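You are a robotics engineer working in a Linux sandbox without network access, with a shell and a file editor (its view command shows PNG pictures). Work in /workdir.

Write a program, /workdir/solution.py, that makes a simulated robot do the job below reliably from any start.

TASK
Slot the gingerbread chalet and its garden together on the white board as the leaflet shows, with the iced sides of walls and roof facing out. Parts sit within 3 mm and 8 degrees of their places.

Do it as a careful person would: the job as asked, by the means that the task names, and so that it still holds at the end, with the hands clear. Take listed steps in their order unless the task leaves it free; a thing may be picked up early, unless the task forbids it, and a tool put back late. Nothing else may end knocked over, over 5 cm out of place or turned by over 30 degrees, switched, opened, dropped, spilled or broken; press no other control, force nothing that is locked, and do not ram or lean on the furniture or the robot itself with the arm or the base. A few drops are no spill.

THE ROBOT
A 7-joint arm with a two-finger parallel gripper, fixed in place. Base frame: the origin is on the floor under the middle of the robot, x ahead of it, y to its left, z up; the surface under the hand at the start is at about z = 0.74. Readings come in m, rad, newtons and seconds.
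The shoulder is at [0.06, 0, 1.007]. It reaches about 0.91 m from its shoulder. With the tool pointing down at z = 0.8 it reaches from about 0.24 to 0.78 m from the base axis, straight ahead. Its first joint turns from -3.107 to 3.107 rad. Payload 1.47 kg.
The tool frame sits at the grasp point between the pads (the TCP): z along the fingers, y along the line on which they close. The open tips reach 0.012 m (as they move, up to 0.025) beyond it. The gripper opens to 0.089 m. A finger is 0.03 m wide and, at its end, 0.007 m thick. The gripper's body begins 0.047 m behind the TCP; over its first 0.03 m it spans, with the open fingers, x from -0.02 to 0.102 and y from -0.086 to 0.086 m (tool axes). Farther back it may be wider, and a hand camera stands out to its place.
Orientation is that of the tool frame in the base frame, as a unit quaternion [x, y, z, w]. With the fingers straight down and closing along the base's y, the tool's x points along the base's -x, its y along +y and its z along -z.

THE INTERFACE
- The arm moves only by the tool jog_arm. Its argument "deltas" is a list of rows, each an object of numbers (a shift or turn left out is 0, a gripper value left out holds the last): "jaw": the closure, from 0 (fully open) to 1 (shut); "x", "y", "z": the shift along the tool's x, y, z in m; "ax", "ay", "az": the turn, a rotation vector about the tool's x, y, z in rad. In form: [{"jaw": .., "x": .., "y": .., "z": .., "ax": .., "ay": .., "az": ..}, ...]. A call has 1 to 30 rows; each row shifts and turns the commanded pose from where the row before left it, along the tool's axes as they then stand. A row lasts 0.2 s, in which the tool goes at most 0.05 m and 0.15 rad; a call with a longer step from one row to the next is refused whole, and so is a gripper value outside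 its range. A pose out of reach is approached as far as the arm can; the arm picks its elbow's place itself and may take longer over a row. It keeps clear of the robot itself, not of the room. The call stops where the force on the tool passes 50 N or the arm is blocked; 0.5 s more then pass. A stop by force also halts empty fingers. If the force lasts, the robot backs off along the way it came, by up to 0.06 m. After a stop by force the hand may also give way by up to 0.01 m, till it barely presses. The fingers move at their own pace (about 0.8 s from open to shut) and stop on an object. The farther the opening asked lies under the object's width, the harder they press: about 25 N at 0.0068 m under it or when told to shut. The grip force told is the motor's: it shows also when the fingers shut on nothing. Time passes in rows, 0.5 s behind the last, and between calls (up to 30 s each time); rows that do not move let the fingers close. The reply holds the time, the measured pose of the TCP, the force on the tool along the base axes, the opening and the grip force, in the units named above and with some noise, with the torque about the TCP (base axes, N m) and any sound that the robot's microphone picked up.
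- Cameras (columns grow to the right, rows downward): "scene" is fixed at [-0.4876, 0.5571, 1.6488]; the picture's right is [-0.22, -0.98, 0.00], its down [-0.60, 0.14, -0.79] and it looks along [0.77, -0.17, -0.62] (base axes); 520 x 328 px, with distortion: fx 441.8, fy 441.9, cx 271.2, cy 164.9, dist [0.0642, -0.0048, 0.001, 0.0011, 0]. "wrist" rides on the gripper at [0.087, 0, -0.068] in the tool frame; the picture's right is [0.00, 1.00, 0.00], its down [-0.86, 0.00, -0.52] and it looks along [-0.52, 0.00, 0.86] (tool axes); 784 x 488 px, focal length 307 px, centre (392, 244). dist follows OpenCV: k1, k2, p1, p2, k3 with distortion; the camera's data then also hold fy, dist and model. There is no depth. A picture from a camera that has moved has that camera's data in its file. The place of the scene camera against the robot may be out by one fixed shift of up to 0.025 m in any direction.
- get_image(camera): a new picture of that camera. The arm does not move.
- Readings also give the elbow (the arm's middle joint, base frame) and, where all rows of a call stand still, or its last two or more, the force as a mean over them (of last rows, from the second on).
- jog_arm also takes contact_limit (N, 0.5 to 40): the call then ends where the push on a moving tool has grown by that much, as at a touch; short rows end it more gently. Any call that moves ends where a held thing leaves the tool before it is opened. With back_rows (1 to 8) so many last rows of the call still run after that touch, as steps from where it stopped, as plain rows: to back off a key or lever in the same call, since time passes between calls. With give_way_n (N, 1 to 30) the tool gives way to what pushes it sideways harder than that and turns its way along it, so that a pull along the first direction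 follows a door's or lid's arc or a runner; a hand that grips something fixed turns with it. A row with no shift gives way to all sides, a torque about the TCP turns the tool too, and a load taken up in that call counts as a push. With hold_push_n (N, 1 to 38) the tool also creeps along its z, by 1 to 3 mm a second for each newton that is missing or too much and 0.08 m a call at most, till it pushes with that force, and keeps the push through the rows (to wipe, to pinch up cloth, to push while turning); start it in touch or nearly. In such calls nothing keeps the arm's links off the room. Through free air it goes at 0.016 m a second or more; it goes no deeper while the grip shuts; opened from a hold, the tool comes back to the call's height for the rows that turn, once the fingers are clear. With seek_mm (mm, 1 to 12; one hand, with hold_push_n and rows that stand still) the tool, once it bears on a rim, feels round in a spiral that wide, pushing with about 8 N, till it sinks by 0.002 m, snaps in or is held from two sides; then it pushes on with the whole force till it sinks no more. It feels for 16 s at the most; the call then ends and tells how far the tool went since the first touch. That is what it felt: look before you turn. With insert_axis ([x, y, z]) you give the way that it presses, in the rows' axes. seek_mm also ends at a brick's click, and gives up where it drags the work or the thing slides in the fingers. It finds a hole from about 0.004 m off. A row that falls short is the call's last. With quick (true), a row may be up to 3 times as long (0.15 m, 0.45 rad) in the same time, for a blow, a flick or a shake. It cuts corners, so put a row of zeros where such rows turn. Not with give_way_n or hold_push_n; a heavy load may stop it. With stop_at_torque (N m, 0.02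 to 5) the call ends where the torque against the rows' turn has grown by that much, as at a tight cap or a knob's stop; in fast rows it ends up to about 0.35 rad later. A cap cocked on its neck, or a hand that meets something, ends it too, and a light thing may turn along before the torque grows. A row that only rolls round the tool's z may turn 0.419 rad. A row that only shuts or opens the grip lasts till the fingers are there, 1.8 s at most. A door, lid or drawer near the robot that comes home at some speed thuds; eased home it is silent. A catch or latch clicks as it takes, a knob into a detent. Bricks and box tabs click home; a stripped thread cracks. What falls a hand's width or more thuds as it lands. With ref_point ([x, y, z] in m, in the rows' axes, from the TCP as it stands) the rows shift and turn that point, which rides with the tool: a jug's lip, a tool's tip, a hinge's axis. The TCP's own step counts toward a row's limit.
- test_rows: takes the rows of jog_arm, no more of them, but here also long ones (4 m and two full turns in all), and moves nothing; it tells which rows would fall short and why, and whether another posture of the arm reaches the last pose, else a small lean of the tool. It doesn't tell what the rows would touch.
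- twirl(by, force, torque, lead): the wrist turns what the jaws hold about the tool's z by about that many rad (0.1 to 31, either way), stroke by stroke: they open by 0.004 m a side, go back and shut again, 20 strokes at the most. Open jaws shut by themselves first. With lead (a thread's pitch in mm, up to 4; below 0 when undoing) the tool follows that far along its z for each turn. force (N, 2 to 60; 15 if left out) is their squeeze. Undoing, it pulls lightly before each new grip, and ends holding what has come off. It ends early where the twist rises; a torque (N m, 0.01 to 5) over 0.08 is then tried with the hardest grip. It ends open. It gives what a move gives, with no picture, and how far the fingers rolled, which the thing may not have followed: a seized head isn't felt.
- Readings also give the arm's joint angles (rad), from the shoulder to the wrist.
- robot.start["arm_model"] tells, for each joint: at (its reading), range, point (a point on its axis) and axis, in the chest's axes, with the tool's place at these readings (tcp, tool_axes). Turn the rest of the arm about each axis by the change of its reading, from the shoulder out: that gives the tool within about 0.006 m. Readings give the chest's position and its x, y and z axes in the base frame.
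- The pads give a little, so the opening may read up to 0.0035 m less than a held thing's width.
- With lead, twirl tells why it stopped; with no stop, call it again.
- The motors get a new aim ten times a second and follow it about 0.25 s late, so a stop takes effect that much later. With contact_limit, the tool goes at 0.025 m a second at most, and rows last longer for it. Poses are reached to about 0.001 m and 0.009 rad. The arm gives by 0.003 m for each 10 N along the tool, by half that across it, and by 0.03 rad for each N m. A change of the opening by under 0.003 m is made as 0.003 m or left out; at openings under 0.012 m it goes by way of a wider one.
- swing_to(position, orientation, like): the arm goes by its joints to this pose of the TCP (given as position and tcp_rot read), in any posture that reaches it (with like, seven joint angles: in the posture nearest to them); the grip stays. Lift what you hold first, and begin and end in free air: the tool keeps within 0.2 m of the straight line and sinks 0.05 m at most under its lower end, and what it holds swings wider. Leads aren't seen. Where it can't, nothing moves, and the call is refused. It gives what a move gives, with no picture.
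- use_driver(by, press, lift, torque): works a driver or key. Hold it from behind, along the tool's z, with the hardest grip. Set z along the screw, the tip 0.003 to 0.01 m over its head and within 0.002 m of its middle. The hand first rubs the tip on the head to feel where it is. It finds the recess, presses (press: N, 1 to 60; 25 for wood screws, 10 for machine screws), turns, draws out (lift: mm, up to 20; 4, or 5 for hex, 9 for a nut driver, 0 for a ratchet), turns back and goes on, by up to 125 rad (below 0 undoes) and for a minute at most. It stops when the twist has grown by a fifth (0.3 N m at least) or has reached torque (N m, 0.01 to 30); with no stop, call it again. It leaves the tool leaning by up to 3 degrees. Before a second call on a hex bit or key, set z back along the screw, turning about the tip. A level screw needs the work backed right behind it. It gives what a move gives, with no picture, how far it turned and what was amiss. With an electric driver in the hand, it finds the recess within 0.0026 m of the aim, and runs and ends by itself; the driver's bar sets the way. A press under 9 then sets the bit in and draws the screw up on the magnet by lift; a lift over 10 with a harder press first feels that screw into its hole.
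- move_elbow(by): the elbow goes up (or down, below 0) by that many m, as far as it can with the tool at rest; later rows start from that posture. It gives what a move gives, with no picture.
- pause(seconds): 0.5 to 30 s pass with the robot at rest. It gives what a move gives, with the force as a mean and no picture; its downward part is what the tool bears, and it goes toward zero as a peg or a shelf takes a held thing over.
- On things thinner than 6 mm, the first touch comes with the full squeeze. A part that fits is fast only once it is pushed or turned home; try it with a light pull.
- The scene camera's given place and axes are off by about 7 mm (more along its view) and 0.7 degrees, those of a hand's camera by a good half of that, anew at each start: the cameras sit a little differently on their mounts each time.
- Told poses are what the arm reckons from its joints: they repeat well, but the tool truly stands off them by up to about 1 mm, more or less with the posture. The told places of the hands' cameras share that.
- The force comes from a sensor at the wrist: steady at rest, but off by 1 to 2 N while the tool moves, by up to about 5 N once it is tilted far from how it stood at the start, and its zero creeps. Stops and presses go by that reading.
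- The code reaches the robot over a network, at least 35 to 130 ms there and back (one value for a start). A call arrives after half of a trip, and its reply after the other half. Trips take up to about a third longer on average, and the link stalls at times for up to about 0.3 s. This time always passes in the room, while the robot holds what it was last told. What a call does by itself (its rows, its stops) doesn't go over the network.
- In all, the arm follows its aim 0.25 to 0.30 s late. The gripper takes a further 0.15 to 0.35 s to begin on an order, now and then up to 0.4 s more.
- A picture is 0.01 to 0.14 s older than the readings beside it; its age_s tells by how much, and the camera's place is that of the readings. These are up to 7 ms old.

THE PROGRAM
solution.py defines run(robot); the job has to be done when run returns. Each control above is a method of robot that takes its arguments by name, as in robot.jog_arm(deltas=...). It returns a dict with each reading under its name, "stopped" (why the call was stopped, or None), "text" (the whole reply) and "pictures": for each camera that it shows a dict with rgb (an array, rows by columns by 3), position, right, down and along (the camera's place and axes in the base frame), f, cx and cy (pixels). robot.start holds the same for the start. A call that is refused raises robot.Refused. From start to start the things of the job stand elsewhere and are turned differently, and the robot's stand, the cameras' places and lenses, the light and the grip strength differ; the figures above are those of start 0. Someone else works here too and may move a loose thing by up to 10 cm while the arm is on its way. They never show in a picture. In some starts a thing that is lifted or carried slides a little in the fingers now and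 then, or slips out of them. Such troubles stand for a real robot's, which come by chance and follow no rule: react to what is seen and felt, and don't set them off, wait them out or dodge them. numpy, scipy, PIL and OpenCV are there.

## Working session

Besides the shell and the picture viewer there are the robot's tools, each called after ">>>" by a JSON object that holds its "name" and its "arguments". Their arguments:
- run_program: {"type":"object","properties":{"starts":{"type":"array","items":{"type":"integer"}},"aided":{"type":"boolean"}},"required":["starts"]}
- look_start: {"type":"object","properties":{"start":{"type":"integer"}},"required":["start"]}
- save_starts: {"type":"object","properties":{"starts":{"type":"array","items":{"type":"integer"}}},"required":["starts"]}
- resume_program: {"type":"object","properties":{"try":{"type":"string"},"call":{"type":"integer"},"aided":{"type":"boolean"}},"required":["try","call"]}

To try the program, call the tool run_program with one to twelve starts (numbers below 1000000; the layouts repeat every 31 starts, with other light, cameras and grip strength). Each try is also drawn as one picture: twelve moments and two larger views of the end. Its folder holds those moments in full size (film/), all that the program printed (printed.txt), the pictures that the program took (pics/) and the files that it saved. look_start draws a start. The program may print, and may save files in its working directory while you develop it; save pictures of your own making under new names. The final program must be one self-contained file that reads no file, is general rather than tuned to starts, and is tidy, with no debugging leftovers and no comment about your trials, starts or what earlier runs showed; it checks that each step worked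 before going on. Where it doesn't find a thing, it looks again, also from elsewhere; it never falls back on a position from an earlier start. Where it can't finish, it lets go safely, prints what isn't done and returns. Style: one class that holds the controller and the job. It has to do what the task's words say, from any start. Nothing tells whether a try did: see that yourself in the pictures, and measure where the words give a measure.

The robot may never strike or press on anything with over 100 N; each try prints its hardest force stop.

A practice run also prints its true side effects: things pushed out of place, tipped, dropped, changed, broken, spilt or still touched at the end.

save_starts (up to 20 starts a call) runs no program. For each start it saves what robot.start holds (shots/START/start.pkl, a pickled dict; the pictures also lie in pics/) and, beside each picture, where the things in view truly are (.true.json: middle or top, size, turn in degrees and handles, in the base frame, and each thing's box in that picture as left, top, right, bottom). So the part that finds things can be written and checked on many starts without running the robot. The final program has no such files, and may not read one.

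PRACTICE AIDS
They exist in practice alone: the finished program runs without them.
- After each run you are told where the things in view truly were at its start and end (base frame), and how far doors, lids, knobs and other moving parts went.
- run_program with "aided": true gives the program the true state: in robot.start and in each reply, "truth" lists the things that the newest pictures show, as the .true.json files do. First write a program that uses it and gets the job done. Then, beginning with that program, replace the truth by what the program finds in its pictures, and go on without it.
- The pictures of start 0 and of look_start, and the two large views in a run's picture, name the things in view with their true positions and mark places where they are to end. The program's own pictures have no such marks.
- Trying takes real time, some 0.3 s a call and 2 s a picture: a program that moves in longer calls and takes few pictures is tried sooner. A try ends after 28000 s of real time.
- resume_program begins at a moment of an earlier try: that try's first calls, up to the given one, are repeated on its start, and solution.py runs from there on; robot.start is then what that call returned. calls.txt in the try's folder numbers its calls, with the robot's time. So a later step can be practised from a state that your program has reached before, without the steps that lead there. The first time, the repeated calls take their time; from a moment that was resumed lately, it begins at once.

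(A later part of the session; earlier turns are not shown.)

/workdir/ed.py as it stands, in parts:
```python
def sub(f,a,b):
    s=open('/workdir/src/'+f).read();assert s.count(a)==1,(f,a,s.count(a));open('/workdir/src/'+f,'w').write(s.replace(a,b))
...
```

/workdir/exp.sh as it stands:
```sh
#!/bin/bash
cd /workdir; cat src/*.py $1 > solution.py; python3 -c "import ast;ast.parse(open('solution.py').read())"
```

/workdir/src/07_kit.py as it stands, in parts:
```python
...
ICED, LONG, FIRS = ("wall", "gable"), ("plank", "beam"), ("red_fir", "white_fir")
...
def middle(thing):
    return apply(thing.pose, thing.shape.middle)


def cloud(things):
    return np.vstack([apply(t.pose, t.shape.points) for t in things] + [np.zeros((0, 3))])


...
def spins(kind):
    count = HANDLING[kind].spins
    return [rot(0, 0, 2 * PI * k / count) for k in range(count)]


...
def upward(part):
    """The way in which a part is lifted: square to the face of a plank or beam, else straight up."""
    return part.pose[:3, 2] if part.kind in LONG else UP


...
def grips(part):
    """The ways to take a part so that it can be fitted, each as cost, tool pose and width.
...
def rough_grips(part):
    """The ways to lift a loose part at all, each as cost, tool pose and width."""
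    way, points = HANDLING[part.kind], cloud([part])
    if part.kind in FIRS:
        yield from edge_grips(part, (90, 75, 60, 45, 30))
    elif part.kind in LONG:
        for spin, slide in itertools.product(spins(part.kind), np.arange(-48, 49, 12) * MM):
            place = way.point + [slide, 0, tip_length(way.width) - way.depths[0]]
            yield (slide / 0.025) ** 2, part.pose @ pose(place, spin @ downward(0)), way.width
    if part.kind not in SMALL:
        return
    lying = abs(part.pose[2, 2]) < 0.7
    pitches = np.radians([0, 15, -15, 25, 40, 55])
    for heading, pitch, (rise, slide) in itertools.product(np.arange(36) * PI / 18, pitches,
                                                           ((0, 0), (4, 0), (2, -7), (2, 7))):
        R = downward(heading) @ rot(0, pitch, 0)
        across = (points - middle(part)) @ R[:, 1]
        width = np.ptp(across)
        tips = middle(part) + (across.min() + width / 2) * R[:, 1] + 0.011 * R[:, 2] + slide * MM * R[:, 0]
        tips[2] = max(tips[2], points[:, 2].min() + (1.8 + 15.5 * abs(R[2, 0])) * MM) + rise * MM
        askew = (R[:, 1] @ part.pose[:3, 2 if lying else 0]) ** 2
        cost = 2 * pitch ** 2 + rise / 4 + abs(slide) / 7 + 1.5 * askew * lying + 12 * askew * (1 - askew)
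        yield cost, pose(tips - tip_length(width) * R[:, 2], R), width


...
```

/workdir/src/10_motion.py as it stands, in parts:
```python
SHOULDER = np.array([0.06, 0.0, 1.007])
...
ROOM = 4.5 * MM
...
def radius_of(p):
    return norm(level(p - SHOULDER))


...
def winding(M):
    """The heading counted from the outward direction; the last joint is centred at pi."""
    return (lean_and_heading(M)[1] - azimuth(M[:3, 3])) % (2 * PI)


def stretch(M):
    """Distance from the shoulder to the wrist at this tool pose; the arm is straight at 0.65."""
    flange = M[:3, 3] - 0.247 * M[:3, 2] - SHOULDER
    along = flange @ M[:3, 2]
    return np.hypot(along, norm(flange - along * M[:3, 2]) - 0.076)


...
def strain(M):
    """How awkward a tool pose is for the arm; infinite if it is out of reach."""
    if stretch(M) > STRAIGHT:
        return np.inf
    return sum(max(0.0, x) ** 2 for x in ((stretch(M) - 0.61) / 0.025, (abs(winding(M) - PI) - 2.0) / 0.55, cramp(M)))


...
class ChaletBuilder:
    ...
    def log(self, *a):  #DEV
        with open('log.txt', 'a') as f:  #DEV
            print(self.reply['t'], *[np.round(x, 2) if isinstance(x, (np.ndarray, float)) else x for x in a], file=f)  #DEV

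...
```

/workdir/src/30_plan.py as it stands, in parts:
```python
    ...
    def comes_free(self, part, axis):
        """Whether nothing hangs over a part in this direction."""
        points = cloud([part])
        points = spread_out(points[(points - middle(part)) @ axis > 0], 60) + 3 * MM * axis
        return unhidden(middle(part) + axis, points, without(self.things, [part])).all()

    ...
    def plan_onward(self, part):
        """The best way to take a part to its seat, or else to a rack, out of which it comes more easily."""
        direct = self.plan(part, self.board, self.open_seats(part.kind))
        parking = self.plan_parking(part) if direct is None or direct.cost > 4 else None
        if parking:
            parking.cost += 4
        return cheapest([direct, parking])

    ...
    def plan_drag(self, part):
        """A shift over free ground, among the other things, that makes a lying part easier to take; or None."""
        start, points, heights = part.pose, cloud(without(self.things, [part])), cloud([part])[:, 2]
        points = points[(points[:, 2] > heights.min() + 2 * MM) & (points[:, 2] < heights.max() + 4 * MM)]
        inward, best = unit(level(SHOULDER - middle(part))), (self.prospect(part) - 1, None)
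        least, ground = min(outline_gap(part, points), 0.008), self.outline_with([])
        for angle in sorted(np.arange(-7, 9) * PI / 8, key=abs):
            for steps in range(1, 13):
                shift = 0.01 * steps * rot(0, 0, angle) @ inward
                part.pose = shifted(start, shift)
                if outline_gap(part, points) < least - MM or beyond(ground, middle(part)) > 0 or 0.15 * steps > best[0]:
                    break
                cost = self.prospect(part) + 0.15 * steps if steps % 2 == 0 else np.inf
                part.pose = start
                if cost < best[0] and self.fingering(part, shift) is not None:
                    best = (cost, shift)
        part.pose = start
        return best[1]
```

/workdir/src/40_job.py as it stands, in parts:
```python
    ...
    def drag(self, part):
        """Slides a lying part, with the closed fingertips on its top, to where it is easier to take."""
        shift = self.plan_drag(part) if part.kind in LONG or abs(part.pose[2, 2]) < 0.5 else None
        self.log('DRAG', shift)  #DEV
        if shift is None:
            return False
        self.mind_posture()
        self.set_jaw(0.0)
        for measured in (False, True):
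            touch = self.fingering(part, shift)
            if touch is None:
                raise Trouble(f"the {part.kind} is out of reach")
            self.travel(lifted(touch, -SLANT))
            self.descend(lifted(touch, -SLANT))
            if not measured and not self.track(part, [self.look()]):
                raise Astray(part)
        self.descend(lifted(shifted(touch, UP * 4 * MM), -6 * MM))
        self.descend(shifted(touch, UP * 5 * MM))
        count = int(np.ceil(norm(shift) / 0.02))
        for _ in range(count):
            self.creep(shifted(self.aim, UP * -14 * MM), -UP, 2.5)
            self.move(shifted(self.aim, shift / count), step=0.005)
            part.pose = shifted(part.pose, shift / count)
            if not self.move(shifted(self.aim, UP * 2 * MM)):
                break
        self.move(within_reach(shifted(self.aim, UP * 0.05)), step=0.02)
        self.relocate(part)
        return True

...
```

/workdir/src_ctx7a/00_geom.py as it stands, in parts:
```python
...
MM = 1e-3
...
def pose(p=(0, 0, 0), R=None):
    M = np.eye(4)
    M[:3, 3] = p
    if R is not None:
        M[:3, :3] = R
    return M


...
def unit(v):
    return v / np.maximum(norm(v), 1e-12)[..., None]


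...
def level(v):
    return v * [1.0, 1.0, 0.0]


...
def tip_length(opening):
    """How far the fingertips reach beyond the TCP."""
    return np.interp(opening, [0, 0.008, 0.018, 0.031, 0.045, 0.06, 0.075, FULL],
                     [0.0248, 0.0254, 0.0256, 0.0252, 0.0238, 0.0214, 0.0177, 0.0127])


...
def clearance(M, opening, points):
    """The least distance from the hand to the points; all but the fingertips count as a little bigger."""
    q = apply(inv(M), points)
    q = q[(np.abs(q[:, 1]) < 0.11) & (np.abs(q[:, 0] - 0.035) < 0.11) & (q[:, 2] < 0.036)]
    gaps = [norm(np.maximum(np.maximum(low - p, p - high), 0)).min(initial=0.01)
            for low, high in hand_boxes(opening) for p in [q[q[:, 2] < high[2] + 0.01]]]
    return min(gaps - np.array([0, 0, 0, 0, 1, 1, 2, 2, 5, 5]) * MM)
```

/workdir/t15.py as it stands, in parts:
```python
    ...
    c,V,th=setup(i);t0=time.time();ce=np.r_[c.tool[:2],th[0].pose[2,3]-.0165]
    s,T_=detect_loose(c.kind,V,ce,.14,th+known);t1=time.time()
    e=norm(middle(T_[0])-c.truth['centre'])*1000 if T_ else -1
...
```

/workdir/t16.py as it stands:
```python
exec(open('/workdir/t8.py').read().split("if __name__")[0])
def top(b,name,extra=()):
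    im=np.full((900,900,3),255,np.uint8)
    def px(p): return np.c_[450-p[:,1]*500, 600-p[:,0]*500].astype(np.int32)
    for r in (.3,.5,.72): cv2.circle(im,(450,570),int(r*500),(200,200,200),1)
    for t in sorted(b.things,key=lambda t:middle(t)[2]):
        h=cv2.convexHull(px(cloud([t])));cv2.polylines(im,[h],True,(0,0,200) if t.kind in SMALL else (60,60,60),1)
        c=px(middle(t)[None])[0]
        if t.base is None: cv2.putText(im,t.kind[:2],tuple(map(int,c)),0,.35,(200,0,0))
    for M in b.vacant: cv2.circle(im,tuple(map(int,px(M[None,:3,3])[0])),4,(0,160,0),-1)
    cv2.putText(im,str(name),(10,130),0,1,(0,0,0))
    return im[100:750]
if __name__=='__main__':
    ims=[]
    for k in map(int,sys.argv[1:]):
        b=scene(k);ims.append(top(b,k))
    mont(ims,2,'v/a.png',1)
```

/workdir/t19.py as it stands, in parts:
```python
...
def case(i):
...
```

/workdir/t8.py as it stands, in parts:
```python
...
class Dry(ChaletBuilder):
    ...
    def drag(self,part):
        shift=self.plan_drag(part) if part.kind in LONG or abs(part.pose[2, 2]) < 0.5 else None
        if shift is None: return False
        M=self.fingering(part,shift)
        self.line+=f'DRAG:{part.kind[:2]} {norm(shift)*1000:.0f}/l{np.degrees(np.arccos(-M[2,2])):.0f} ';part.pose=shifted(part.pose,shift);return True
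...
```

```bash
cd /workdir && python3 - <<'E'
exec(open('ed.py').read())
sub('30_plan.py',"direct.cost > 4 else","direct.cost > 7.5 else")
sub('30_plan.py','''        points = points[(points[:, 2] > heights.min() + 2 * MM)''','''        if heights.max() > self.table + 0.045 or np.ptp(heights) > 0.028:
            return None
        points = points[(points[:, 2] > heights.min() + 2 * MM)''')
sub('40_job.py',"        shift = self.plan_drag(part) if part.kind in LONG or abs(part.pose[2, 2]) < 0.5 else None\n","        shift = self.plan_drag(part)\n")
s=open('t8.py').read()
s=s.replace("        shift=self.plan_drag(part) if part.kind in LONG or abs(part.pose[2, 2]) < 0.5 else None\n","        shift=self.plan_drag(part)\n")
open('t8.py','w').write(s)
E
python3 t19.py 16 24 25 21; (python3 t15.py 0 1 5 > /tmp/a.txt 2>&1 &) ; sed -i 's/th+known)/th+known,[])/g' t15.py; sleep 1; pkill -f t15.py; (python3 t15.py 0 1 5 > /tmp/a.txt 2>&1 &) ; timeout 550 python3 t15.py 11 14; echo; sleep 15; cat /tmp/a.txt
```

```text
16 pl t29: n861 r4.5 [40. 25. 80.] FAIL the plank is not where it was [0s]
24 pl t52: n861 r4.8 [38. 25. 78.] FAIL the plank is not where it was [0s]
25 ch t86: [ 18. -37.   9.] DRAG:ch 80/l30 PARK:ch 7.6/p56 ch 0.0  [12s]
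21 pl t180: n861 r1.5 [88. 27.  3.] DRAG:pl 120/l10 TURN 3.1+0.0 z0.74 ... [1s]
16 pl 29 23s s1.23 e1 tilt31 next0.30 | 17 pl 30 27s s1.22 e1 tilt33 next0.34 | 18 be 180 25s s1.24 e2 tilt0 next0.00 | 19 ch 61 19s s1.17 e2 tilt60 next0.17 | 20 to 73 20s s1.06 e1 tilt73 next0.10 | 21 pl 180 22s s1.38 e1 tilt0 next0.01 | 22 pl 180 21s s1.37 e1 tilt0 next0.72 | 23 pl 180 27s s1.33 e1 tilt0 next0.30 | 24 pl 52 25s s1.29 e1 tilt55 next0.02 | 25 ch 86 19s s1.28 e1 tilt86 next0.02 | 26 to 0 18s s1.31 e2 tilt0 next0.06 | 
0 pl 29 23s s1.20 e1 tilt31 next0.75 | 1 pl 0 27s s1.19 e2 tilt4 next0.55 | 2 be 0 25s s1.13 e1 tilt0 next0.01 | 3 ch 87 20s s1.18 e2 tilt86 next0.07 | 4 to 73 20s s1.15 e1 tilt73 next0.03 | 5 pl 30 23s s1.23 e1 tilt31 next0.16 | 6 pl 180 22s s1.37 e1 tilt0 next0.16 | 7 be 21 24s s1.27 e1 tilt20 next0.00 | 8 ch 86 21s s1.21 e16 tilt0 next1.12 | 9 to 73 17s s1.25 e1 tilt73 next0.09 | 10 pl 145 22s s1.28 e1 tilt35 next0.05 | 
```

```bash
cd /workdir && cat > t22.py <<'E'
exec(open('/workdir/t19.py').read().split("if __name__=='__main__':\n  for")[0])
for i in map(int,sys.argv[1:]):
    b,p=case(i);around=cloud(b.things)
    print(i,radius_of(middle(p)),p.pose[:3,2]@unit(level(middle(p)-SHOULDER)),b.comes_free(p,upward(p)),len(b.vacant))
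    for name,opts in (('grips',list(grips(p))),('rough',list(rough_grips(p)))):
        rows=[]
        for c,M,w in opts:
            rows.append((c+min(strain(M),99),clearance(M,w+2*ROOM,around)*1000,c,stretch(M),np.degrees(np.arccos(-M[2,2])),np.degrees(winding(M))))
        print(name);print(np.array(sorted(rows)[:4]))
E
python3 t22.py 16 24
```

```text
16 0.4696613503020832 0.03288702903712941 True 3
grips
[[  0.     0.2    0.     0.43  31.46 185.24]
 [  0.32   0.19   0.32   0.44  31.46 185.15]
 [  0.32   0.21   0.32   0.42  31.46 185.33]
 [  0.49   0.29   0.49   0.48  32.82 188.17]]
rough
[[  0.     0.2    0.     0.43  31.46 185.24]
 [  0.23   0.18   0.23   0.44  31.46 185.11]
 [  0.23   0.22   0.23   0.42  31.46 185.38]
 [  0.92   0.     0.92   0.41  31.46 185.52]]
24 0.40980987275741443 -0.04656220879438337 False 4
grips
[[ -0.     4.15  -0.     0.38  54.71 179.39]
 [  0.32   4.09   0.32   0.39  54.71 179.4 ]
 [  0.32   4.22   0.32   0.38  54.71 179.38]
 [  0.49   4.14   0.49   0.43  55.31 184.84]]
rough
[[  0.     4.15   0.     0.38  54.71 179.39]
 [  0.23   4.06   0.23   0.39  54.71 179.41]
 [  0.23   4.25   0.23   0.37  54.71 179.37]
 [  0.92   0.     0.92   0.36  54.71 179.35]]
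```

```bash
cd /workdir && python3 - <<'E'
exec(open('ed.py').read())
sub('30_plan.py',"60) + 3 * MM * axis","60) + 6 * MM * axis")
sub('07_kit.py','''        for spin, slide in itertools.product(spins(part.kind), np.arange(-48, 49, 12) * MM):
            place = way.point + [slide, 0, tip_length(way.width) - way.depths[0]]
            yield (slide / 0.025) ** 2, part.pose''','''        for spin, slide, rise in itertools.product(spins(part.kind), np.arange(-48, 49, 12) * MM, (0, 2)):
            place = way.point + [slide, 0, tip_length(way.width) - way.depths[0] + rise * MM]
            yield (slide / 0.025) ** 2 + 2 * rise, part.pose''')
E
python3 t19.py 16 24 19 3; cat /tmp/a.txt | cut -c430-; ./exp.sh e16.py; python3 -c "import solution"
```

```text
16 pl t29: n861 r4.5 [40. 25. 80.] STOP:pl 4.0+0.8/w31/p31/slant . [4s]
24 pl t52: n861 r4.8 [38. 25. 78.] /p55/slant. [0s]
19 ch t61: [82. 41. 11.] ch 1.9/p41/slant  [0s]
3 ch t87: [0. 7. 7.] FAIL the chimney is not where it was [137s]
 pl 146 11s s1.03 e89 tilt4 next0.09 | 12 pl 147 11s s1.31 e100 tilt11 next0.14 | 13 pl 168 17s s1.23 e112 tilt12 next0.33 | 14 ch 86 17s s1.32 e1 tilt86 next0.40 | 15 to 0 15s s1.26 e2 tilt0 next0.24 | 
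```

>>> {"name": "run_program", "arguments": {"starts": [0,5,11,19,23,29], "aided": true}}

```text
start 0: the program ran to its end; ended at 2300 s after 1489 calls; force stops 0; side effects: none; picture: runs/029_start0/film.png
truly, at the start (base frame, m): gingerbread board middle [0.462, 0.318, 0.748], turned -46.0 degrees; gingerbread side wall middle [0.201, 0.411, 0.783], turned -29.0 degrees; gingerbread gable middle [0.245, 0.49, 0.798], turned -29.0 degrees; gingerbread side wall middle [0.223, 0.45, 0.783], turned -29.0 degrees; gingerbread gable middle [0.267, 0.529, 0.798], turned -29.0 degrees; gingerbread roof plank middle [0.573, -0.007, 0.744], turned 64.0 degrees; gingerbread roof plank middle [0.553, 0.107, 0.744], turned 43.0 degrees; gingerbread roof plank middle [0.607, 0.149, 0.744], turned 47.0 degrees; gingerbread roof plank middle [0.707, 0.284, 0.744], turned 51.0 degrees; sugar ridge beam middle [0.782, 0.15, 0.746], turned 31.0 degrees; red-dotted fir half middle [0.354, 0.64, 0.789], turned -46.0 degrees; white-dotted fir half middle [0.402, 0.59, 0.784], turned -46.0 degrees; red-dotted fir half middle [0.451, 0.54, 0.789], turned -46.0 degrees; white-dotted fir half middle [0.5, 0.489, 0.784], turned -46.0 degrees; gingerbread chimney middle [0.428, 0.481, 0.759], turned 127.0 degrees; marzipan toadstool middle [0.643, 0.233, 0.759], turned -168.0 degrees
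truly, at the end (base frame, m): gingerbread board middle [0.462, 0.318, 0.748], turned -46.0 degrees; gingerbread side wall middle [0.512, 0.302, 0.777], turned 44.0 degrees; gingerbread gable middle [0.45, 0.306, 0.802], turned -46.0 degrees; gingerbread side wall middle [0.448, 0.368, 0.777], turned -136.0 degrees; gingerbread gable middle [0.51, 0.365, 0.802], turned 134.0 degrees; gingerbread roof plank middle [0.559, 0.167, 0.752], turned 103.0 degrees; gingerbread roof plank middle [0.441, 0.376, 0.819], turned -46.0 degrees; gingerbread roof plank middle [0.518, 0.295, 0.819], turned 134.0 degrees; gingerbread roof plank middle [0.707, 0.284, 0.744], turned 51.0 degrees; sugar ridge beam middle [0.782, 0.15, 0.746], turned 31.0 degrees; red-dotted fir half middle [0.485, 0.205, 0.784], turned -46.0 degrees; white-dotted fir half middle [0.35, 0.346, 0.788], turned -136.0 degrees; red-dotted fir half middle [0.35, 0.345, 0.783], turned -46.0 degrees; white-dotted fir half middle [0.458, 0.221, 0.772], turned 102.0 degrees; gingerbread chimney middle [0.428, 0.481, 0.759], turned 127.0 degrees; marzipan toadstool middle [0.435, 0.242, 0.766], turned 112.0 degrees
test drop
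test drop
the plank is not where it was
the plank is not where it was
the plank is not where it was
the plank is not where it was
the plank is not where it was
the plank is not where it was
test drop
test drop
no white_fir was in sight
no white_fir was in sight
no white_fir was in sight
no white_fir was in sight
no white_fir was in sight
no white_fir was in sight
test drop
not done: upper roof planks, white-dotted fir halves

start 5: the program ran to its end; ended at 2427 s after 1469 calls; force stops 0; side effects: none; picture: runs/029_start5/film.png
truly, at the start (base frame, m): gingerbread board middle [0.315, 0.336, 0.748], turned -48.0 degrees; gingerbread side wall middle [0.075, 0.482, 0.783], turned -46.0 degrees; gingerbread gable middle [0.14, 0.544, 0.798], turned -46.0 degrees; gingerbread side wall middle [0.108, 0.513, 0.783], turned -46.0 degrees; gingerbread gable middle [0.173, 0.575, 0.798], turned -46.0 degrees; gingerbread roof plank middle [0.398, 0.08, 0.744], turned -152.0 degrees; gingerbread roof plank middle [0.465, 0.114, 0.744], turned 42.0 degrees; gingerbread roof plank middle [0.499, 0.173, 0.744], turned 49.0 degrees; gingerbread roof plank middle [0.535, 0.231, 0.744], turned 43.0 degrees; sugar ridge beam middle [0.676, 0.245, 0.746], turned -16.0 degrees; red-dotted fir half middle [0.278, 0.632, 0.789], turned -45.0 degrees; white-dotted fir half middle [0.327, 0.583, 0.784], turned -45.0 degrees; red-dotted fir half middle [0.377, 0.533, 0.789], turned -45.0 degrees; white-dotted fir half middle [0.426, 0.483, 0.784], turned -45.0 degrees; gingerbread chimney middle [0.562, 0.262, 0.759], turned 9.0 degrees; marzipan toadstool middle [0.343, 0.646, 0.759], turned 14.0 degrees
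truly, at the end (base frame, m): gingerbread board middle [0.315, 0.336, 0.748], turned -48.0 degrees; gingerbread side wall middle [0.303, 0.388, 0.777], turned -138.0 degrees; gingerbread gable middle [0.302, 0.326, 0.802], turned -48.0 degrees; gingerbread side wall middle [0.365, 0.319, 0.777], turned 42.0 degrees; gingerbread gable middle [0.365, 0.382, 0.802], turned 132.0 degrees; gingerbread roof plank middle [0.371, 0.312, 0.819], turned 132.0 degrees; gingerbread roof plank middle [0.316, 0.374, 0.834], turned -48.0 degrees; gingerbread roof plank middle [0.296, 0.395, 0.819], turned 132.0 degrees; gingerbread roof plank middle [0.352, 0.334, 0.834], turned -48.0 degrees; sugar ridge beam middle [0.638, 0.276, 0.749], turned -28.0 degrees; red-dotted fir half middle [0.204, 0.367, 0.783], turned 132.0 degrees; white-dotted fir half middle [0.327, 0.583, 0.784], turned -45.0 degrees; red-dotted fir half middle [0.349, 0.513, 0.777], turned -46.0 degrees; white-dotted fir half middle [0.426, 0.483, 0.784], turned -45.0 degrees; gingerbread chimney middle [0.562, 0.262, 0.759], turned 9.0 degrees; marzipan toadstool middle [0.285, 0.261, 0.766], turned 15.0 degrees
test drop
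test drop
test drop
no beam was in sight
no beam was in sight
no beam was in sight
no beam was in sight
no beam was in sight
no beam was in sight
test drop
no red_fir was in sight
no red_fir was in sight
no red_fir was in sight
no red_fir was in sight
no red_fir was in sight
no red_fir was in sight
test drop
not done: ridge beam, red-dotted fir halves

start 11: the program ran to its end; ended at 1311 s after 791 calls; force stops 0; side effects: none; picture: runs/029_start11/film.png
truly, at the start (base frame, m): gingerbread board middle [0.364, 0.322, 0.748], turned -45.0 degrees; gingerbread side wall middle [0.135, 0.412, 0.783], turned -48.0 degrees; gingerbread gable middle [0.202, 0.473, 0.798], turned -48.0 degrees; gingerbread side wall middle [0.168, 0.442, 0.783], turned -48.0 degrees; gingerbread gable middle [0.235, 0.503, 0.798], turned -48.0 degrees; gingerbread roof plank middle [0.487, 0.042, 0.744], turned 46.0 degrees; gingerbread roof plank middle [0.646, 0.302, 0.744], turned 137.0 degrees; gingerbread roof plank middle [0.515, 0.156, 0.744], turned 48.0 degrees; gingerbread roof plank middle [0.579, 0.21, 0.744], turned 36.0 degrees; sugar ridge beam middle [0.718, 0.208, 0.746], turned 49.0 degrees; red-dotted fir half middle [0.319, 0.619, 0.789], turned -44.0 degrees; white-dotted fir half middle [0.37, 0.571, 0.784], turned -44.0 degrees; red-dotted fir half middle [0.42, 0.522, 0.789], turned -44.0 degrees; white-dotted fir half middle [0.47, 0.474, 0.784], turned -44.0 degrees; gingerbread chimney middle [0.572, 0.09, 0.759], turned 36.0 degrees; marzipan toadstool middle [0.223, 0.289, 0.759], turned 60.0 degrees
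truly, at the end (base frame, m): gingerbread board middle [0.364, 0.322, 0.748], turned -45.0 degrees; gingerbread side wall middle [0.349, 0.372, 0.777], turned -136.0 degrees; gingerbread gable middle [0.352, 0.31, 0.802], turned -45.0 degrees; gingerbread side wall middle [0.415, 0.307, 0.777], turned 44.0 degrees; gingerbread gable middle [0.413, 0.369, 0.802], turned 135.0 degrees; gingerbread roof plank middle [0.487, 0.042, 0.744], turned 46.0 degrees; gingerbread roof plank middle [0.646, 0.302, 0.744], turned 137.0 degrees; gingerbread roof plank middle [0.515, 0.156, 0.744], turned 48.0 degrees; gingerbread roof plank middle [0.413, 0.334, 0.812], turned 138.0 degrees; sugar ridge beam middle [0.718, 0.208, 0.746], turned 49.0 degrees; red-dotted fir half middle [0.264, 0.38, 0.792], turned -45.0 degrees; white-dotted fir half middle [0.37, 0.571, 0.784], turned -44.0 degrees; red-dotted fir half middle [0.252, 0.347, 0.783], turned -45.0 degrees; white-dotted fir half middle [0.47, 0.474, 0.784], turned -44.0 degrees; gingerbread chimney middle [0.572, 0.09, 0.759], turned 36.0 degrees; marzipan toadstool middle [0.338, 0.245, 0.766], turned -144.0 degrees
test drop
the plank is not where it was
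the plank is not where it was
the plank is not where it was
the plank is not where it was
the plank is not where it was
the plank is not where it was
test drop
no red_fir was in sight
no red_fir was in sight
no red_fir was in sight
no red_fir was in sight
no red_fir was in sight
no red_fir was in sight
test drop
not done: lower roof planks, red-dotted fir halves

start 19: the program ran to its end; ended at 3758 s after 2172 calls; force stops 0; side effects: none; picture: runs/029_start19/film.png
truly, at the start (base frame, m): gingerbread board middle [0.23, 0.402, 0.748], turned -42.0 degrees; gingerbread side wall middle [0.012, 0.505, 0.783], turned -43.0 degrees; gingerbread gable middle [0.073, 0.57, 0.798], turned -43.0 degrees; gingerbread side wall middle [0.042, 0.538, 0.783], turned -43.0 degrees; gingerbread gable middle [0.104, 0.603, 0.798], turned -43.0 degrees; gingerbread roof plank middle [0.388, 0.097, 0.744], turned 44.0 degrees; gingerbread roof plank middle [0.401, 0.207, 0.744], turned 46.0 degrees; gingerbread roof plank middle [0.418, 0.271, 0.744], turned 46.0 degrees; gingerbread roof plank middle [0.536, 0.323, 0.744], turned 104.0 degrees; sugar ridge beam middle [0.619, 0.406, 0.746], turned 47.0 degrees; red-dotted fir half middle [0.184, 0.677, 0.789], turned -46.0 degrees; white-dotted fir half middle [0.233, 0.627, 0.784], turned -46.0 degrees; red-dotted fir half middle [0.281, 0.577, 0.789], turned -46.0 degrees; white-dotted fir half middle [0.33, 0.527, 0.784], turned -46.0 degrees; gingerbread chimney middle [0.425, 0.573, 0.759], turned -53.0 degrees; marzipan toadstool middle [0.341, 0.192, 0.759], turned 50.0 degrees
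truly, at the end (base frame, m): gingerbread board middle [0.23, 0.402, 0.748], turned -42.0 degrees; gingerbread side wall middle [0.213, 0.451, 0.777], turned -132.0 degrees; gingerbread gable middle [0.219, 0.389, 0.802], turned -42.0 degrees; gingerbread side wall middle [0.281, 0.389, 0.777], turned 48.0 degrees; gingerbread gable middle [0.275, 0.451, 0.802], turned 138.0 degrees; gingerbread roof plank middle [0.227, 0.438, 0.834], turned -42.0 degrees; gingerbread roof plank middle [0.206, 0.457, 0.819], turned 138.0 degrees; gingerbread roof plank middle [0.346, 0.349, 0.782], turned -111.0 degrees; gingerbread roof plank middle [0.288, 0.382, 0.819], turned 138.0 degrees; sugar ridge beam middle [0.248, 0.42, 0.845], turned 138.0 degrees; red-dotted fir half middle [0.116, 0.421, 0.783], turned 138.0 degrees; white-dotted fir half middle [0.233, 0.627, 0.784], turned -46.0 degrees; red-dotted fir half middle [0.177, 0.493, 0.792], turned -44.0 degrees; white-dotted fir half middle [0.33, 0.527, 0.784], turned -46.0 degrees; gingerbread chimney middle [0.247, 0.42, 0.862], turned -42.0 degrees; marzipan toadstool middle [0.247, 0.333, 0.766], turned -86.0 degrees
test drop
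test drop
test drop
the beam is not where it was
the beam does not go in
test drop
test drop
no red_fir was in sight
no red_fir was in sight
no red_fir was in sight
no red_fir was in sight
no red_fir was in sight
no red_fir was in sight
test drop
no toadstool was in sight
no toadstool was in sight
no toadstool was in sight
no toadstool was in sight
no toadstool was in sight
no toadstool was in sight
not done: red-dotted fir halves, toadstool

start 23: the program ran to its end; ended at 2942 s after 2227 calls; force stops 0; side effects: none; picture: runs/029_start23/film.png
truly, at the start (base frame, m): gingerbread board middle [0.461, 0.373, 0.748], turned -46.0 degrees; gingerbread side wall middle [0.216, 0.475, 0.783], turned -49.0 degrees; gingerbread gable middle [0.284, 0.534, 0.798], turned -49.0 degrees; gingerbread side wall middle [0.25, 0.504, 0.783], turned -49.0 degrees; gingerbread gable middle [0.318, 0.564, 0.798], turned -49.0 degrees; gingerbread roof plank middle [0.598, -0.003, 0.744], turned -143.0 degrees; gingerbread roof plank middle [0.542, 0.15, 0.744], turned 40.0 degrees; gingerbread roof plank middle [0.622, 0.171, 0.744], turned 31.0 degrees; gingerbread roof plank middle [0.683, 0.255, 0.744], turned 40.0 degrees; sugar ridge beam middle [0.77, 0.306, 0.746], turned 79.0 degrees; red-dotted fir half middle [0.419, 0.638, 0.789], turned -45.0 degrees; white-dotted fir half middle [0.468, 0.588, 0.784], turned -45.0 degrees; red-dotted fir half middle [0.518, 0.539, 0.789], turned -45.0 degrees; white-dotted fir half middle [0.567, 0.489, 0.784], turned -45.0 degrees; gingerbread chimney middle [0.443, 0.689, 0.759], turned 62.0 degrees; marzipan toadstool middle [0.382, 0.607, 0.759], turned 85.0 degrees
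truly, at the end (base frame, m): gingerbread board middle [0.461, 0.373, 0.748], turned -46.0 degrees; gingerbread side wall middle [0.511, 0.357, 0.777], turned 44.0 degrees; gingerbread gable middle [0.509, 0.419, 0.802], turned 134.0 degrees; gingerbread side wall middle [0.447, 0.423, 0.777], turned -136.0 degrees; gingerbread gable middle [0.449, 0.361, 0.802], turned -46.0 degrees; gingerbread roof plank middle [0.497, 0.37, 0.834], turned 134.0 degrees; gingerbread roof plank middle [0.46, 0.41, 0.834], turned 134.0 degrees; gingerbread roof plank middle [0.517, 0.35, 0.819], turned 134.0 degrees; gingerbread roof plank middle [0.44, 0.43, 0.819], turned 134.0 degrees; sugar ridge beam middle [0.479, 0.39, 0.845], turned 134.0 degrees; red-dotted fir half middle [0.349, 0.399, 0.783], turned 134.0 degrees; white-dotted fir half middle [0.489, 0.264, 0.792], turned 134.0 degrees; red-dotted fir half middle [0.486, 0.262, 0.79], turned 44.0 degrees; white-dotted fir half middle [0.349, 0.399, 0.788], turned -137.0 degrees; gingerbread chimney middle [0.211, 0.482, 0.772], turned 132.0 degrees; marzipan toadstool middle [0.434, 0.296, 0.766], turned 160.0 degrees
test drop
test drop
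the beam is not where it was
test drop
test drop
something is in the way
something is in the way
something is in the way
something is in the way
something is in the way
something is in the way
test drop
the red_fir slipped out of the fingers
test drop
test drop
not done: chimney

start 29: the program ran to its end; ended at 1603 s after 1004 calls; force stops 0; side effects: none; picture: runs/029_start29/film.png
truly, at the start (base frame, m): gingerbread board middle [0.447, 0.077, 0.748], turned -89.0 degrees; gingerbread side wall middle [0.349, 0.305, 0.783], turned -86.0 degrees; gingerbread gable middle [0.439, 0.312, 0.798], turned -86.0 degrees; gingerbread side wall middle [0.394, 0.308, 0.783], turned -86.0 degrees; gingerbread gable middle [0.484, 0.315, 0.798], turned -86.0 degrees; gingerbread roof plank middle [0.313, -0.179, 0.744], turned 178.0 degrees; gingerbread roof plank middle [0.293, -0.003, 0.744], turned 176.0 degrees; gingerbread roof plank middle [0.637, -0.195, 0.744], turned -10.0 degrees; gingerbread roof plank middle [0.425, -0.132, 0.744], turned 131.0 degrees; sugar ridge beam middle [0.537, -0.157, 0.746], turned 4.0 degrees; red-dotted fir half middle [0.597, 0.305, 0.789], turned -90.0 degrees; white-dotted fir half middle [0.597, 0.235, 0.784], turned -90.0 degrees; red-dotted fir half middle [0.597, 0.165, 0.789], turned -90.0 degrees; white-dotted fir half middle [0.597, 0.095, 0.784], turned -90.0 degrees; gingerbread chimney middle [0.658, -0.071, 0.759], turned -103.0 degrees; marzipan toadstool middle [0.657, 0.16, 0.759], turned -117.0 degrees
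truly, at the end (base frame, m): gingerbread board middle [0.447, 0.077, 0.748], turned -89.0 degrees; gingerbread side wall middle [0.472, 0.124, 0.777], turned -178.0 degrees; gingerbread gable middle [0.431, 0.077, 0.802], turned -89.0 degrees; gingerbread side wall middle [0.473, 0.032, 0.777], turned 2.0 degrees; gingerbread gable middle [0.514, 0.079, 0.802], turned 91.0 degrees; gingerbread roof plank middle [0.313, -0.179, 0.744], turned 178.0 degrees; gingerbread roof plank middle [0.474, 0.022, 0.819], turned -89.0 degrees; gingerbread roof plank middle [0.549, 0.06, 0.813], turned -77.0 degrees; gingerbread roof plank middle [0.471, 0.133, 0.819], turned 91.0 degrees; sugar ridge beam middle [0.537, -0.157, 0.746], turned 4.0 degrees; red-dotted fir half middle [0.384, 0.174, 0.783], turned 91.0 degrees; white-dotted fir half middle [0.597, 0.235, 0.784], turned -90.0 degrees; red-dotted fir half middle [0.454, 0.179, 0.792], turned -89.0 degrees; white-dotted fir half middle [0.598, 0.095, 0.784], turned -90.0 degrees; gingerbread chimney middle [0.658, -0.071, 0.759], turned -103.0 degrees; marzipan toadstool middle [0.376, 0.04, 0.766], turned -63.0 degrees
test drop
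the plank is not where it was
test drop
the plank is not where it was
the plank is not where it was
the plank is not where it was
the plank is not where it was
the plank is not where it was
the plank is not where it was
test drop
no red_fir was in sight
no red_fir was in sight
no red_fir was in sight
no red_fir was in sight
no red_fir was in sight
no red_fir was in sight
test drop
not done: upper roof planks, red-dotted fir halves
```

```bash
cd /workdir
cat > dr.sh <<'E'
#!/bin/bash
# dr.sh RUN: each test drop and what followed
for r in "$@"; do echo "== $r"; grep -E 'DROP|confirm|STOPOVER|TURNOVER|DRAG|GAVEUP|face down True|TROUBLE' runs/$r/log.txt | grep -v 'test drop' | sed -E 's/np\.float64//g; s/ +/ /g; s/\[ /[/g; s/array//g; s/([0-9]\.[0-9]{2})[0-9]+/\1/g' | awk '{k=$2 $3 $4; if($2=="DROP"){n=0;print;next} if($2=="GAVEUP"){print;next} if(n++<'${N:-5}')print "   " $0}' | cut -c1-${W:-135}; done
E
chmod +x dr.sh; N=4 ./dr.sh 029_start0 029_start5 029_start11 029_start19 029_start23 029_start29
```

```text
== 029_start0
   84.4 confirm chimney 1.22 [0.43 0.48 0.76] [-0. -0. 1.] err [0.9 -1. -0.1] tilt 0 yaw 127.0 None
   114.8 confirm toadstool 1.3 [0.64 0.23 0.76] [0. -0. 1.] err [-0.1 -1.2 -0.1] tilt 0 yaw -168.0 None
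543.1 DROP plank 15 17 [0.44 0.38 0.91]
   562.9 face down True 1.74
   562.9 confirm plank 1.36 [0.42 0.39 0.76] [-0. -0. 1.] err [0.5 -0.7 0.1] tilt 180 yaw -48.0 None
   562.9 TURNOVER None
   562.9 STOPOVER None
1085.0 DROP plank 6 14 [0.55 0.18 0.91]
   1103.9 confirm plank 0.93 [0.56 0.17 0.75] [-0. 0.21 0.98] err [0.2 0.1 -2.9] tilt 33 yaw 103.0 None
   1143.0 confirm plank 1.26 [0.56 0.17 0.75] [-0. 0.55 0.84] err [0.3 -0.3 -0.2] tilt 33 yaw 103.0 None
   1143.0 TURNOVER None
   1143.0 STOPOVER None
1312.3 GAVEUP upper roof planks
1350.1 DROP red_fir 0 7 [0.45 0.54 0.94]
   1372.7 confirm red_fir 1.22 [0.45 0.54 0.79] [-0. 0. 1.] err [0.7 -0.5 -0.2] tilt 0 yaw -45.0 fir_rack
1655.6 DROP white_fir 10 13 [0.5 0.25 0.95]
   1673.9 confirm white_fir 0.66 [0.46 0.21 0.76] [0.19 0.98 -0.03] err [-0.9 -8.6 -11.5] tilt 103 yaw 75.0 None
   1699.6 confirm white_fir 0.66 [0.46 0.21 0.76] [0.02 0.99 0.1 ] err [1.8 -7.4 -14.3] tilt 103 yaw 75.0 None
   1816.5 confirm white_fir 0.54 [0.46 0.21 0.76] [0.17 0.98 -0.14] err [1.3 -7.9 -12.6] tilt 103 yaw 75.0 None
   1840.0 confirm white_fir 0.78 [0.46 0.21 0.76] [0.1 0.99 0.1 ] err [1.6 -7.8 -15.7] tilt 103 yaw 75.0 None
2162.2 GAVEUP white-dotted fir halves
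2194.8 DROP toadstool 11 30 [0.56 0.24 0.92]
   2214.4 confirm toadstool 1.22 [0.56 0.24 0.78] [0. -0. 1.] err [-0.2 -0.7 -0.2] tilt 1 yaw -89.0 None
== 029_start5
   74.3 confirm beam 1.29 [0.68 0.25 0.75] [-0. 0. 1.] err [-0.8 0.5 -0.3] tilt 0 yaw -16.0 None
   97.1 confirm chimney 1.28 [0.56 0.26 0.76] [-0. 0. 1.] err [-0.8 0.6 -0.5] tilt 0 yaw 9.0 None
   121.0 confirm toadstool 1.32 [0.34 0.65 0.76] [0. 0. 1.] err [-0.5 -0.8 -0.1] tilt 0 yaw 14.0 None
560.3 DROP plank 0 15 [0.4 0.08 0.91]
   582.0 confirm plank 1.25 [0.4 0.08 0.74] [-0. 0. 1.] err [-1. -0. -0.1] tilt 0 yaw -151.0 None
783.6 DROP plank 15 17 [0.32 0.38 0.91]
   803.2 confirm plank 1.3 [0.33 0.37 0.85] [-0.03 -0.32 0.95] err [-0.9 -0.5 -0.1] tilt 17 yaw -43.0 None
978.4 DROP beam 2 12 [0.61 0.29 0.91]
   998.9 confirm beam 0.85 [0.64 0.28 0.75] [-0.01 0.05 1. ] err [0.1 -0.4 4.1] tilt 90 yaw -28.0 None
   1039.3 confirm beam 0.78 [0.64 0.28 0.75] [0. 0.18 0.98] err [-0.1 -0. 1.5] tilt 90 yaw -28.0 None
   1076.3 confirm beam 0.83 [0.62 0.48 0.75] [-0.01 0.19 0.98] err [-21. 205.6 2. ] tilt 90 yaw -28.0 None
   1111.4 confirm beam 0.44 [0.92 0.21 0.75] [0. -0.08 1. ] err [279.6 -61.6 3.5] tilt 90 yaw -28.0 None
1629.3 GAVEUP ridge beam
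1653.5 DROP red_fir 1 8 [0.35 0.51 0.94]
   1674.3 confirm red_fir 0.16 [0.35 0.5 0.76] [-0.61 0.79 0.03] err [-3.6 -8.6 -21.5] tilt 1 yaw -46.0 None
   1723.0 confirm red_fir 0.18 [0.35 0.5 0.76] [0.59 0.77 0.24] err [1.3 -10.3 -21.4] tilt 1 yaw -46.0 None
   1756.4 confirm red_fir 0.25 [0.35 0.5 0.76] [0.59 0.68 0.44] err [6. -9.3 -20.1] tilt 1 yaw -46.0 None
   1843.8 confirm red_fir 0.0 None None None None
2218.0 GAVEUP red-dotted fir halves
2243.8 DROP toadstool 0 42 [0.34 0.65 0.92]
   2267.1 confirm toadstool 1.26 [0.36 0.67 0.75] [-0.96 -0. 0.29] err [-0.1 -0.3 -0.2] tilt 73 yaw 76.0 None
   2267.1 TURNOVER None
   2267.1 STOPOVER ((2.08), 0.0, (0.02), ([0., 0., 1.]), ([0.46 , 0.10, 0.74]))
   2352.7 confirm toadstool 1.31 [0.46 0.11 0.75] [-0.96 0. 0.29] err [-1. 0.4 -0.1] tilt 73 yaw 11.0 None
== 029_start11
   77.4 confirm chimney 1.31 [0.57 0.09 0.76] [0. 0. 1.] err [0.6 -1.1 0.1] tilt 0 yaw 36.0 None
   101.2 confirm toadstool 1.24 [0.22 0.29 0.76] [0. 0. 1.] err [0.5 0.5 1. ] tilt 0 yaw 60.0 None
461.5 DROP plank 12 18 [0.41 0.36 0.91]
   480.3 confirm plank 1.12 [0.41 0.33 0.81] [0.7 0.56 0.45] err [0.8 -0.5 0.5] tilt 63 yaw 137.0 None
   480.3 TURNOVER None
   480.3 STOPOVER None
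   480.3 DRAG None
649.9 GAVEUP lower roof planks
692.8 DROP red_fir 7 9 [0.26 0.38 0.96]
   708.9 confirm red_fir 0.1 [0.26 0.38 0.76] [-0.04 1. -0.03] err [-8.8 -3.9 -33.9] tilt 1 yaw -45.0 None
   841.8 confirm red_fir 0.08 [0.26 0.38 0.76] [0.06 1. -0.08] err [-1.1 0.9 -30.7] tilt 1 yaw -45.0 None
   865.3 confirm red_fir 0.0 None None None None
   885.8 confirm red_fir 0.07 [0.34 0.37 0.82] [-0.38 0.81 -0.44] err [75.8 -9.1 29.1] tilt 1 yaw -45.0 None
1178.0 GAVEUP red-dotted fir halves
1205.9 DROP toadstool 22 33 [0.3 0.26 0.94]
   1223.0 confirm toadstool 1.15 [0.29 0.26 0.78] [-0. -0. 1.] err [1. -0.3 0.2] tilt 0 yaw -114.0 None
== 029_start19
   74.8 confirm chimney 1.25 [0.43 0.57 0.76] [0. -0. 1.] err [0.1 -0.3 0.2] tilt 0 yaw -53.0 None
   103.4 confirm toadstool 1.12 [0.34 0.19 0.76] [-0. 0. 1.] err [-0.3 0.1 1. ] tilt 0 yaw 50.0 None
528.8 DROP plank 16 17 [0.19 0.47 0.91]
   547.4 face down True 1.21
   547.4 confirm plank 1.36 [0.17 0.48 0.76] [-0. -0. 1.] err [0.3 -0.4 -0.1] tilt 180 yaw -45.0 None
   547.4 TURNOVER None
   547.4 STOPOVER None
876.3 DROP plank 13 17 [0.26 0.43 0.91]
   894.3 confirm plank 0.59 [0.28 0.41 0.84] [-0.04 0.49 0.87] err [11.5 -14.4 -6.1] tilt 9 yaw -58.0 None
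   946.5 confirm plank 0.29 [0.27 0.47 0.84] [0.05 0.8 0.59] err [-2. 42.5 -2.9] tilt 9 yaw -58.0 None
   1043.0 confirm plank 0.87 [0.91 -0.21 0.75] [-0. -0.06 1. ] err [522.5 -308.4 6.1] tilt 0 yaw 44.0 None
   1067.1 confirm plank 0.55 [0.28 0.41 0.84] [0.07 0.4 0.92] err [10.7 -12.8 -10.7] tilt 9 yaw -58.0 None
1650.7 DROP beam 3 13 [0.52 0.44 0.91]
   1671.3 confirm beam 1.21 [0.52 0.44 0.75] [0. 0.07 1. ] err [-0.1 -0.7 0.2] tilt 0 yaw 25.0 None
   1697.1 TROUBLE the beam is not where it was
   1714.2 confirm beam 1.27 [0.49 0.48 0.75] [-0. -0. 1.] err [0.1 -1. 0.6] tilt 0 yaw 24.0 None
   1792.2 TROUBLE the beam does not go in
1913.2 DROP chimney 1 8 [0.4 0.55 0.93]
   1929.8 confirm chimney 1.18 [0.4 0.52 0.75] [-1. 0. 0.07] err [-0.4 -0. -1. ] tilt 86 yaw -110.0 None
   1929.8 TURNOVER None
   1929.8 STOPOVER ((1.18), (0.56), (0.02), ([0., 0., 1.]), ([0.41, 0.27, 0.74]))
   2030.8 confirm chimney 1.28 [0.42 0.27 0.75] [-1. 0. 0.07] err [-0.4 -0.6 -0.5] tilt 86 yaw -61.0 None
2193.9 DROP red_fir 4 8 [0.18 0.49 0.97]
   2212.7 confirm red_fir 0.11 [0.18 0.48 0.8 ] [-0.23 0.91 0.34] err [0.2 -9.2 9.6] tilt 0 yaw -44.0 None
   2250.9 confirm board 0.45 [0.23 0.4 0.75] [-0.02 -0. 1. ] err [0.6 -1.8 0.3] tilt 0 yaw -42.0 None
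   2268.4 confirm board 0.49 [0.23 0.4 0.75] [-0.02 -0. 1. ] err [0.7 -2.2 0.1] tilt 0 yaw -42.0 None
   2337.7 confirm red_fir 0.1 [0.17 0.49 0.76] [0.53 0.74 -0.41] err [-6.7 -3.5 -30.7] tilt 0 yaw -44.0 None
3036.3 GAVEUP red-dotted fir halves
3065.1 DROP toadstool 6 9 [0.25 0.3 0.95]
   3079.8 confirm toadstool 0.13 [0.37 0.38 0.77] [-0. -0. -1.] err [124.8 48.9 -0.9] tilt 73 yaw -86.0 None
   3113.7 confirm toadstool 0.25 [0.53 0.18 0.74] [-0.96 0. 0.29] err [278.5 -151.2 -22.5] tilt 73 yaw -86.0 None
   3139.5 confirm toadstool 0.3 [0.47 0.13 0.74] [-0.96 0. 0.29] err [227.9 -200.8 -22.1] tilt 73 yaw -86.0 None
   3180.4 confirm toadstool 0.27 [0.54 0.18 0.75] [-0.96 0. 0.29] err [291.5 -150.6 -20.5] tilt 73 yaw -86.0 None
3756.4 GAVEUP toadstool
== 029_start23
   83.8 confirm chimney 1.32 [0.44 0.69 0.76] [0. -0. 1.] err [0. 0.2 -0.3] tilt 0 yaw 62.0 None
   112.3 confirm toadstool 1.2 [0.38 0.61 0.76] [-0. -0. 1.] err [-0.6 -0.7 1.1] tilt 0 yaw 85.0 None
618.5 DROP plank 8 17 [0.56 0.37 0.91]
   636.3 face down True 1.67
   636.3 confirm plank 1.34 [0.58 0.34 0.76] [0. -0. 1.] err [-0.8 0.1 -0.4] tilt 180 yaw -58.0 None
   636.3 TURNOVER None
   636.3 STOPOVER ((0.92), (0.21), 0.03, ([-0.00, 0.00, 0.99]), ([0.68, 0.25, 0.73]))
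990.0 DROP plank 3 17 [0.53 0.2 0.91]
   1007.2 confirm plank 1.12 [0.54 0.2 0.75] [0.14 -0.02 0.99] err [0. 0.3 0. ] tilt 8 yaw 57.0 None
   1173.8 TROUBLE the beam is not where it was
   1192.8 confirm beam 1.22 [0.7 0.24 0.75] [-0. 0. 1.] err [-0.6 -0.4 0.2] tilt 0 yaw 80.0 None
1233.0 DROP beam 3 9 [0.62 0.31 0.91]
   1251.3 confirm beam 1.23 [0.62 0.31 0.76] [-0.12 0.19 0.97] err [-0.2 0. -0.4] tilt 14 yaw 102.0 None
1352.2 DROP chimney 15 20 [0.48 0.45 0.93]
   1369.2 confirm chimney 1.22 [0.43 0.48 0.76] [-1. -0. 0.07] err [-1.1 0.4 -1.6] tilt 86 yaw -24.0 None
   1399.1 confirm chimney 1.29 [0.43 0.48 0.76] [-1. 0. 0.07] err [-0.8 0.3 -1.2] tilt 86 yaw -24.0 None
   1399.1 TURNOVER None
   1399.1 STOPOVER ((1.25), 0.0, (0.02), ([0., 0., 1.]), ([0.53, 0.15, 0.74]))
1703.5 GAVEUP chimney
1730.0 DROP red_fir 6 7 [0.48 0.51 0.94]
   1749.8 confirm red_fir 1.23 [0.49 0.51 0.76] [0.04 0.99 -0.12] err [-0.3 0.1 0.2] tilt 96 yaw -30.0 None
   1749.8 TURNOVER None
   1749.8 STOPOVER None
   1749.8 DRAG [-0.05 0.04 0. ]
2411.1 DROP white_fir 7 15 [0.5 0.42 0.96]
   2429.7 confirm white_fir 1.33 [0.41 0.47 0.76] [0. 1. 0.] err [-0.5 0.1 -0.5] tilt 90 yaw -168.0 None
   2429.7 TURNOVER None
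   2429.7 STOPOVER None
   2429.7 DRAG [-0.04 -0.01 0. ]
2718.3 DROP toadstool 6 11 [0.43 0.41 0.92]
   2741.7 confirm toadstool 1.26 [0.4 0.48 0.77] [-0.96 -0. 0.29] err [-0.8 0.2 -0.4] tilt 73 yaw 53.0 None
   2768.9 confirm toadstool 1.19 [0.4 0.48 0.77] [-0.96 0. 0.29] err [-0.7 0. 0. ] tilt 73 yaw 53.0 None
   2768.9 TURNOVER None
   2768.9 STOPOVER ((0.13), (1.26), (0.02), ([0., 0., 1.]), ([0.61, 0.18, 0.74]))
== 029_start29
   76.5 confirm chimney 1.35 [0.66 -0.07 0.76] [0. 0. 1.] err [0.5 0.3 0.7] tilt 0 yaw -103.0 None
   99.7 confirm toadstool 1.28 [0.66 0.16 0.76] [0. -0. 1.] err [0.3 0.6 1.3] tilt 0 yaw -117.0 None
446.4 DROP plank 0 10 [0.42 -0.13 0.91]
   466.3 confirm plank 1.16 [0.43 -0.13 0.74] [0. 0. 1.] err [0. -0.1 0.9] tilt 0 yaw 131.0 None
   486.5 TROUBLE the plank is not where it was
   506.7 confirm plank 1.19 [0.43 -0.2 0.74] [0. -0. 1.] err [0.6 -0.2 0.1] tilt 0 yaw 131.0 None
661.0 DROP plank 11 15 [0.52 0.08 0.91]
   686.0 confirm plank 1.21 [0.55 0.06 0.81] [-0.71 0.1 0.7 ] err [-0.1 0.3 0.5] tilt 46 yaw -77.0 None
   686.0 TURNOVER None
   686.0 STOPOVER None
   686.0 DRAG None
852.5 GAVEUP upper roof planks
887.6 DROP red_fir 4 7 [0.45 0.18 0.95]
   906.5 confirm red_fir 0.12 [0.46 0.17 0.8 ] [0.35 0.86 0.36] err [3.8 -5. 12.4] tilt 0 yaw -89.0 None
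   1030.0 confirm red_fir 0.49 [0.45 -0.83 0.74] [-0.19 0.98 -0.07] err [-8.3 -1012. -48.1] tilt 0 yaw -89.0 None
   1052.9 confirm red_fir 0.14 [0.45 0.17 0.8 ] [0.48 0.74 0.46] err [-8.8 -10.2 10.5] tilt 0 yaw -89.0 None
   1077.8 confirm red_fir 0.0 None None None None
1403.6 GAVEUP red-dotted fir halves
1437.4 DROP toadstool 31 34 [0.39 0.05 0.93]
   1459.5 confirm toadstool 1.14 [0.36 0.04 0.77] [-0.96 -0. 0.29] err [-0. 0.7 -0.1] tilt 73 yaw -159.0 None
   1459.5 TURNOVER None
   1459.5 STOPOVER ((0.85), (0.15), (0.02), ([0., 0., 1.]), ([0.29, 0.00, 0.74]))
   1539.1 confirm toadstool 1.24 [0.29 -0. 0.75] [-0.96 0. 0.29] err [0.6 0.6 0.3] tilt 73 yaw -174.0 None
```

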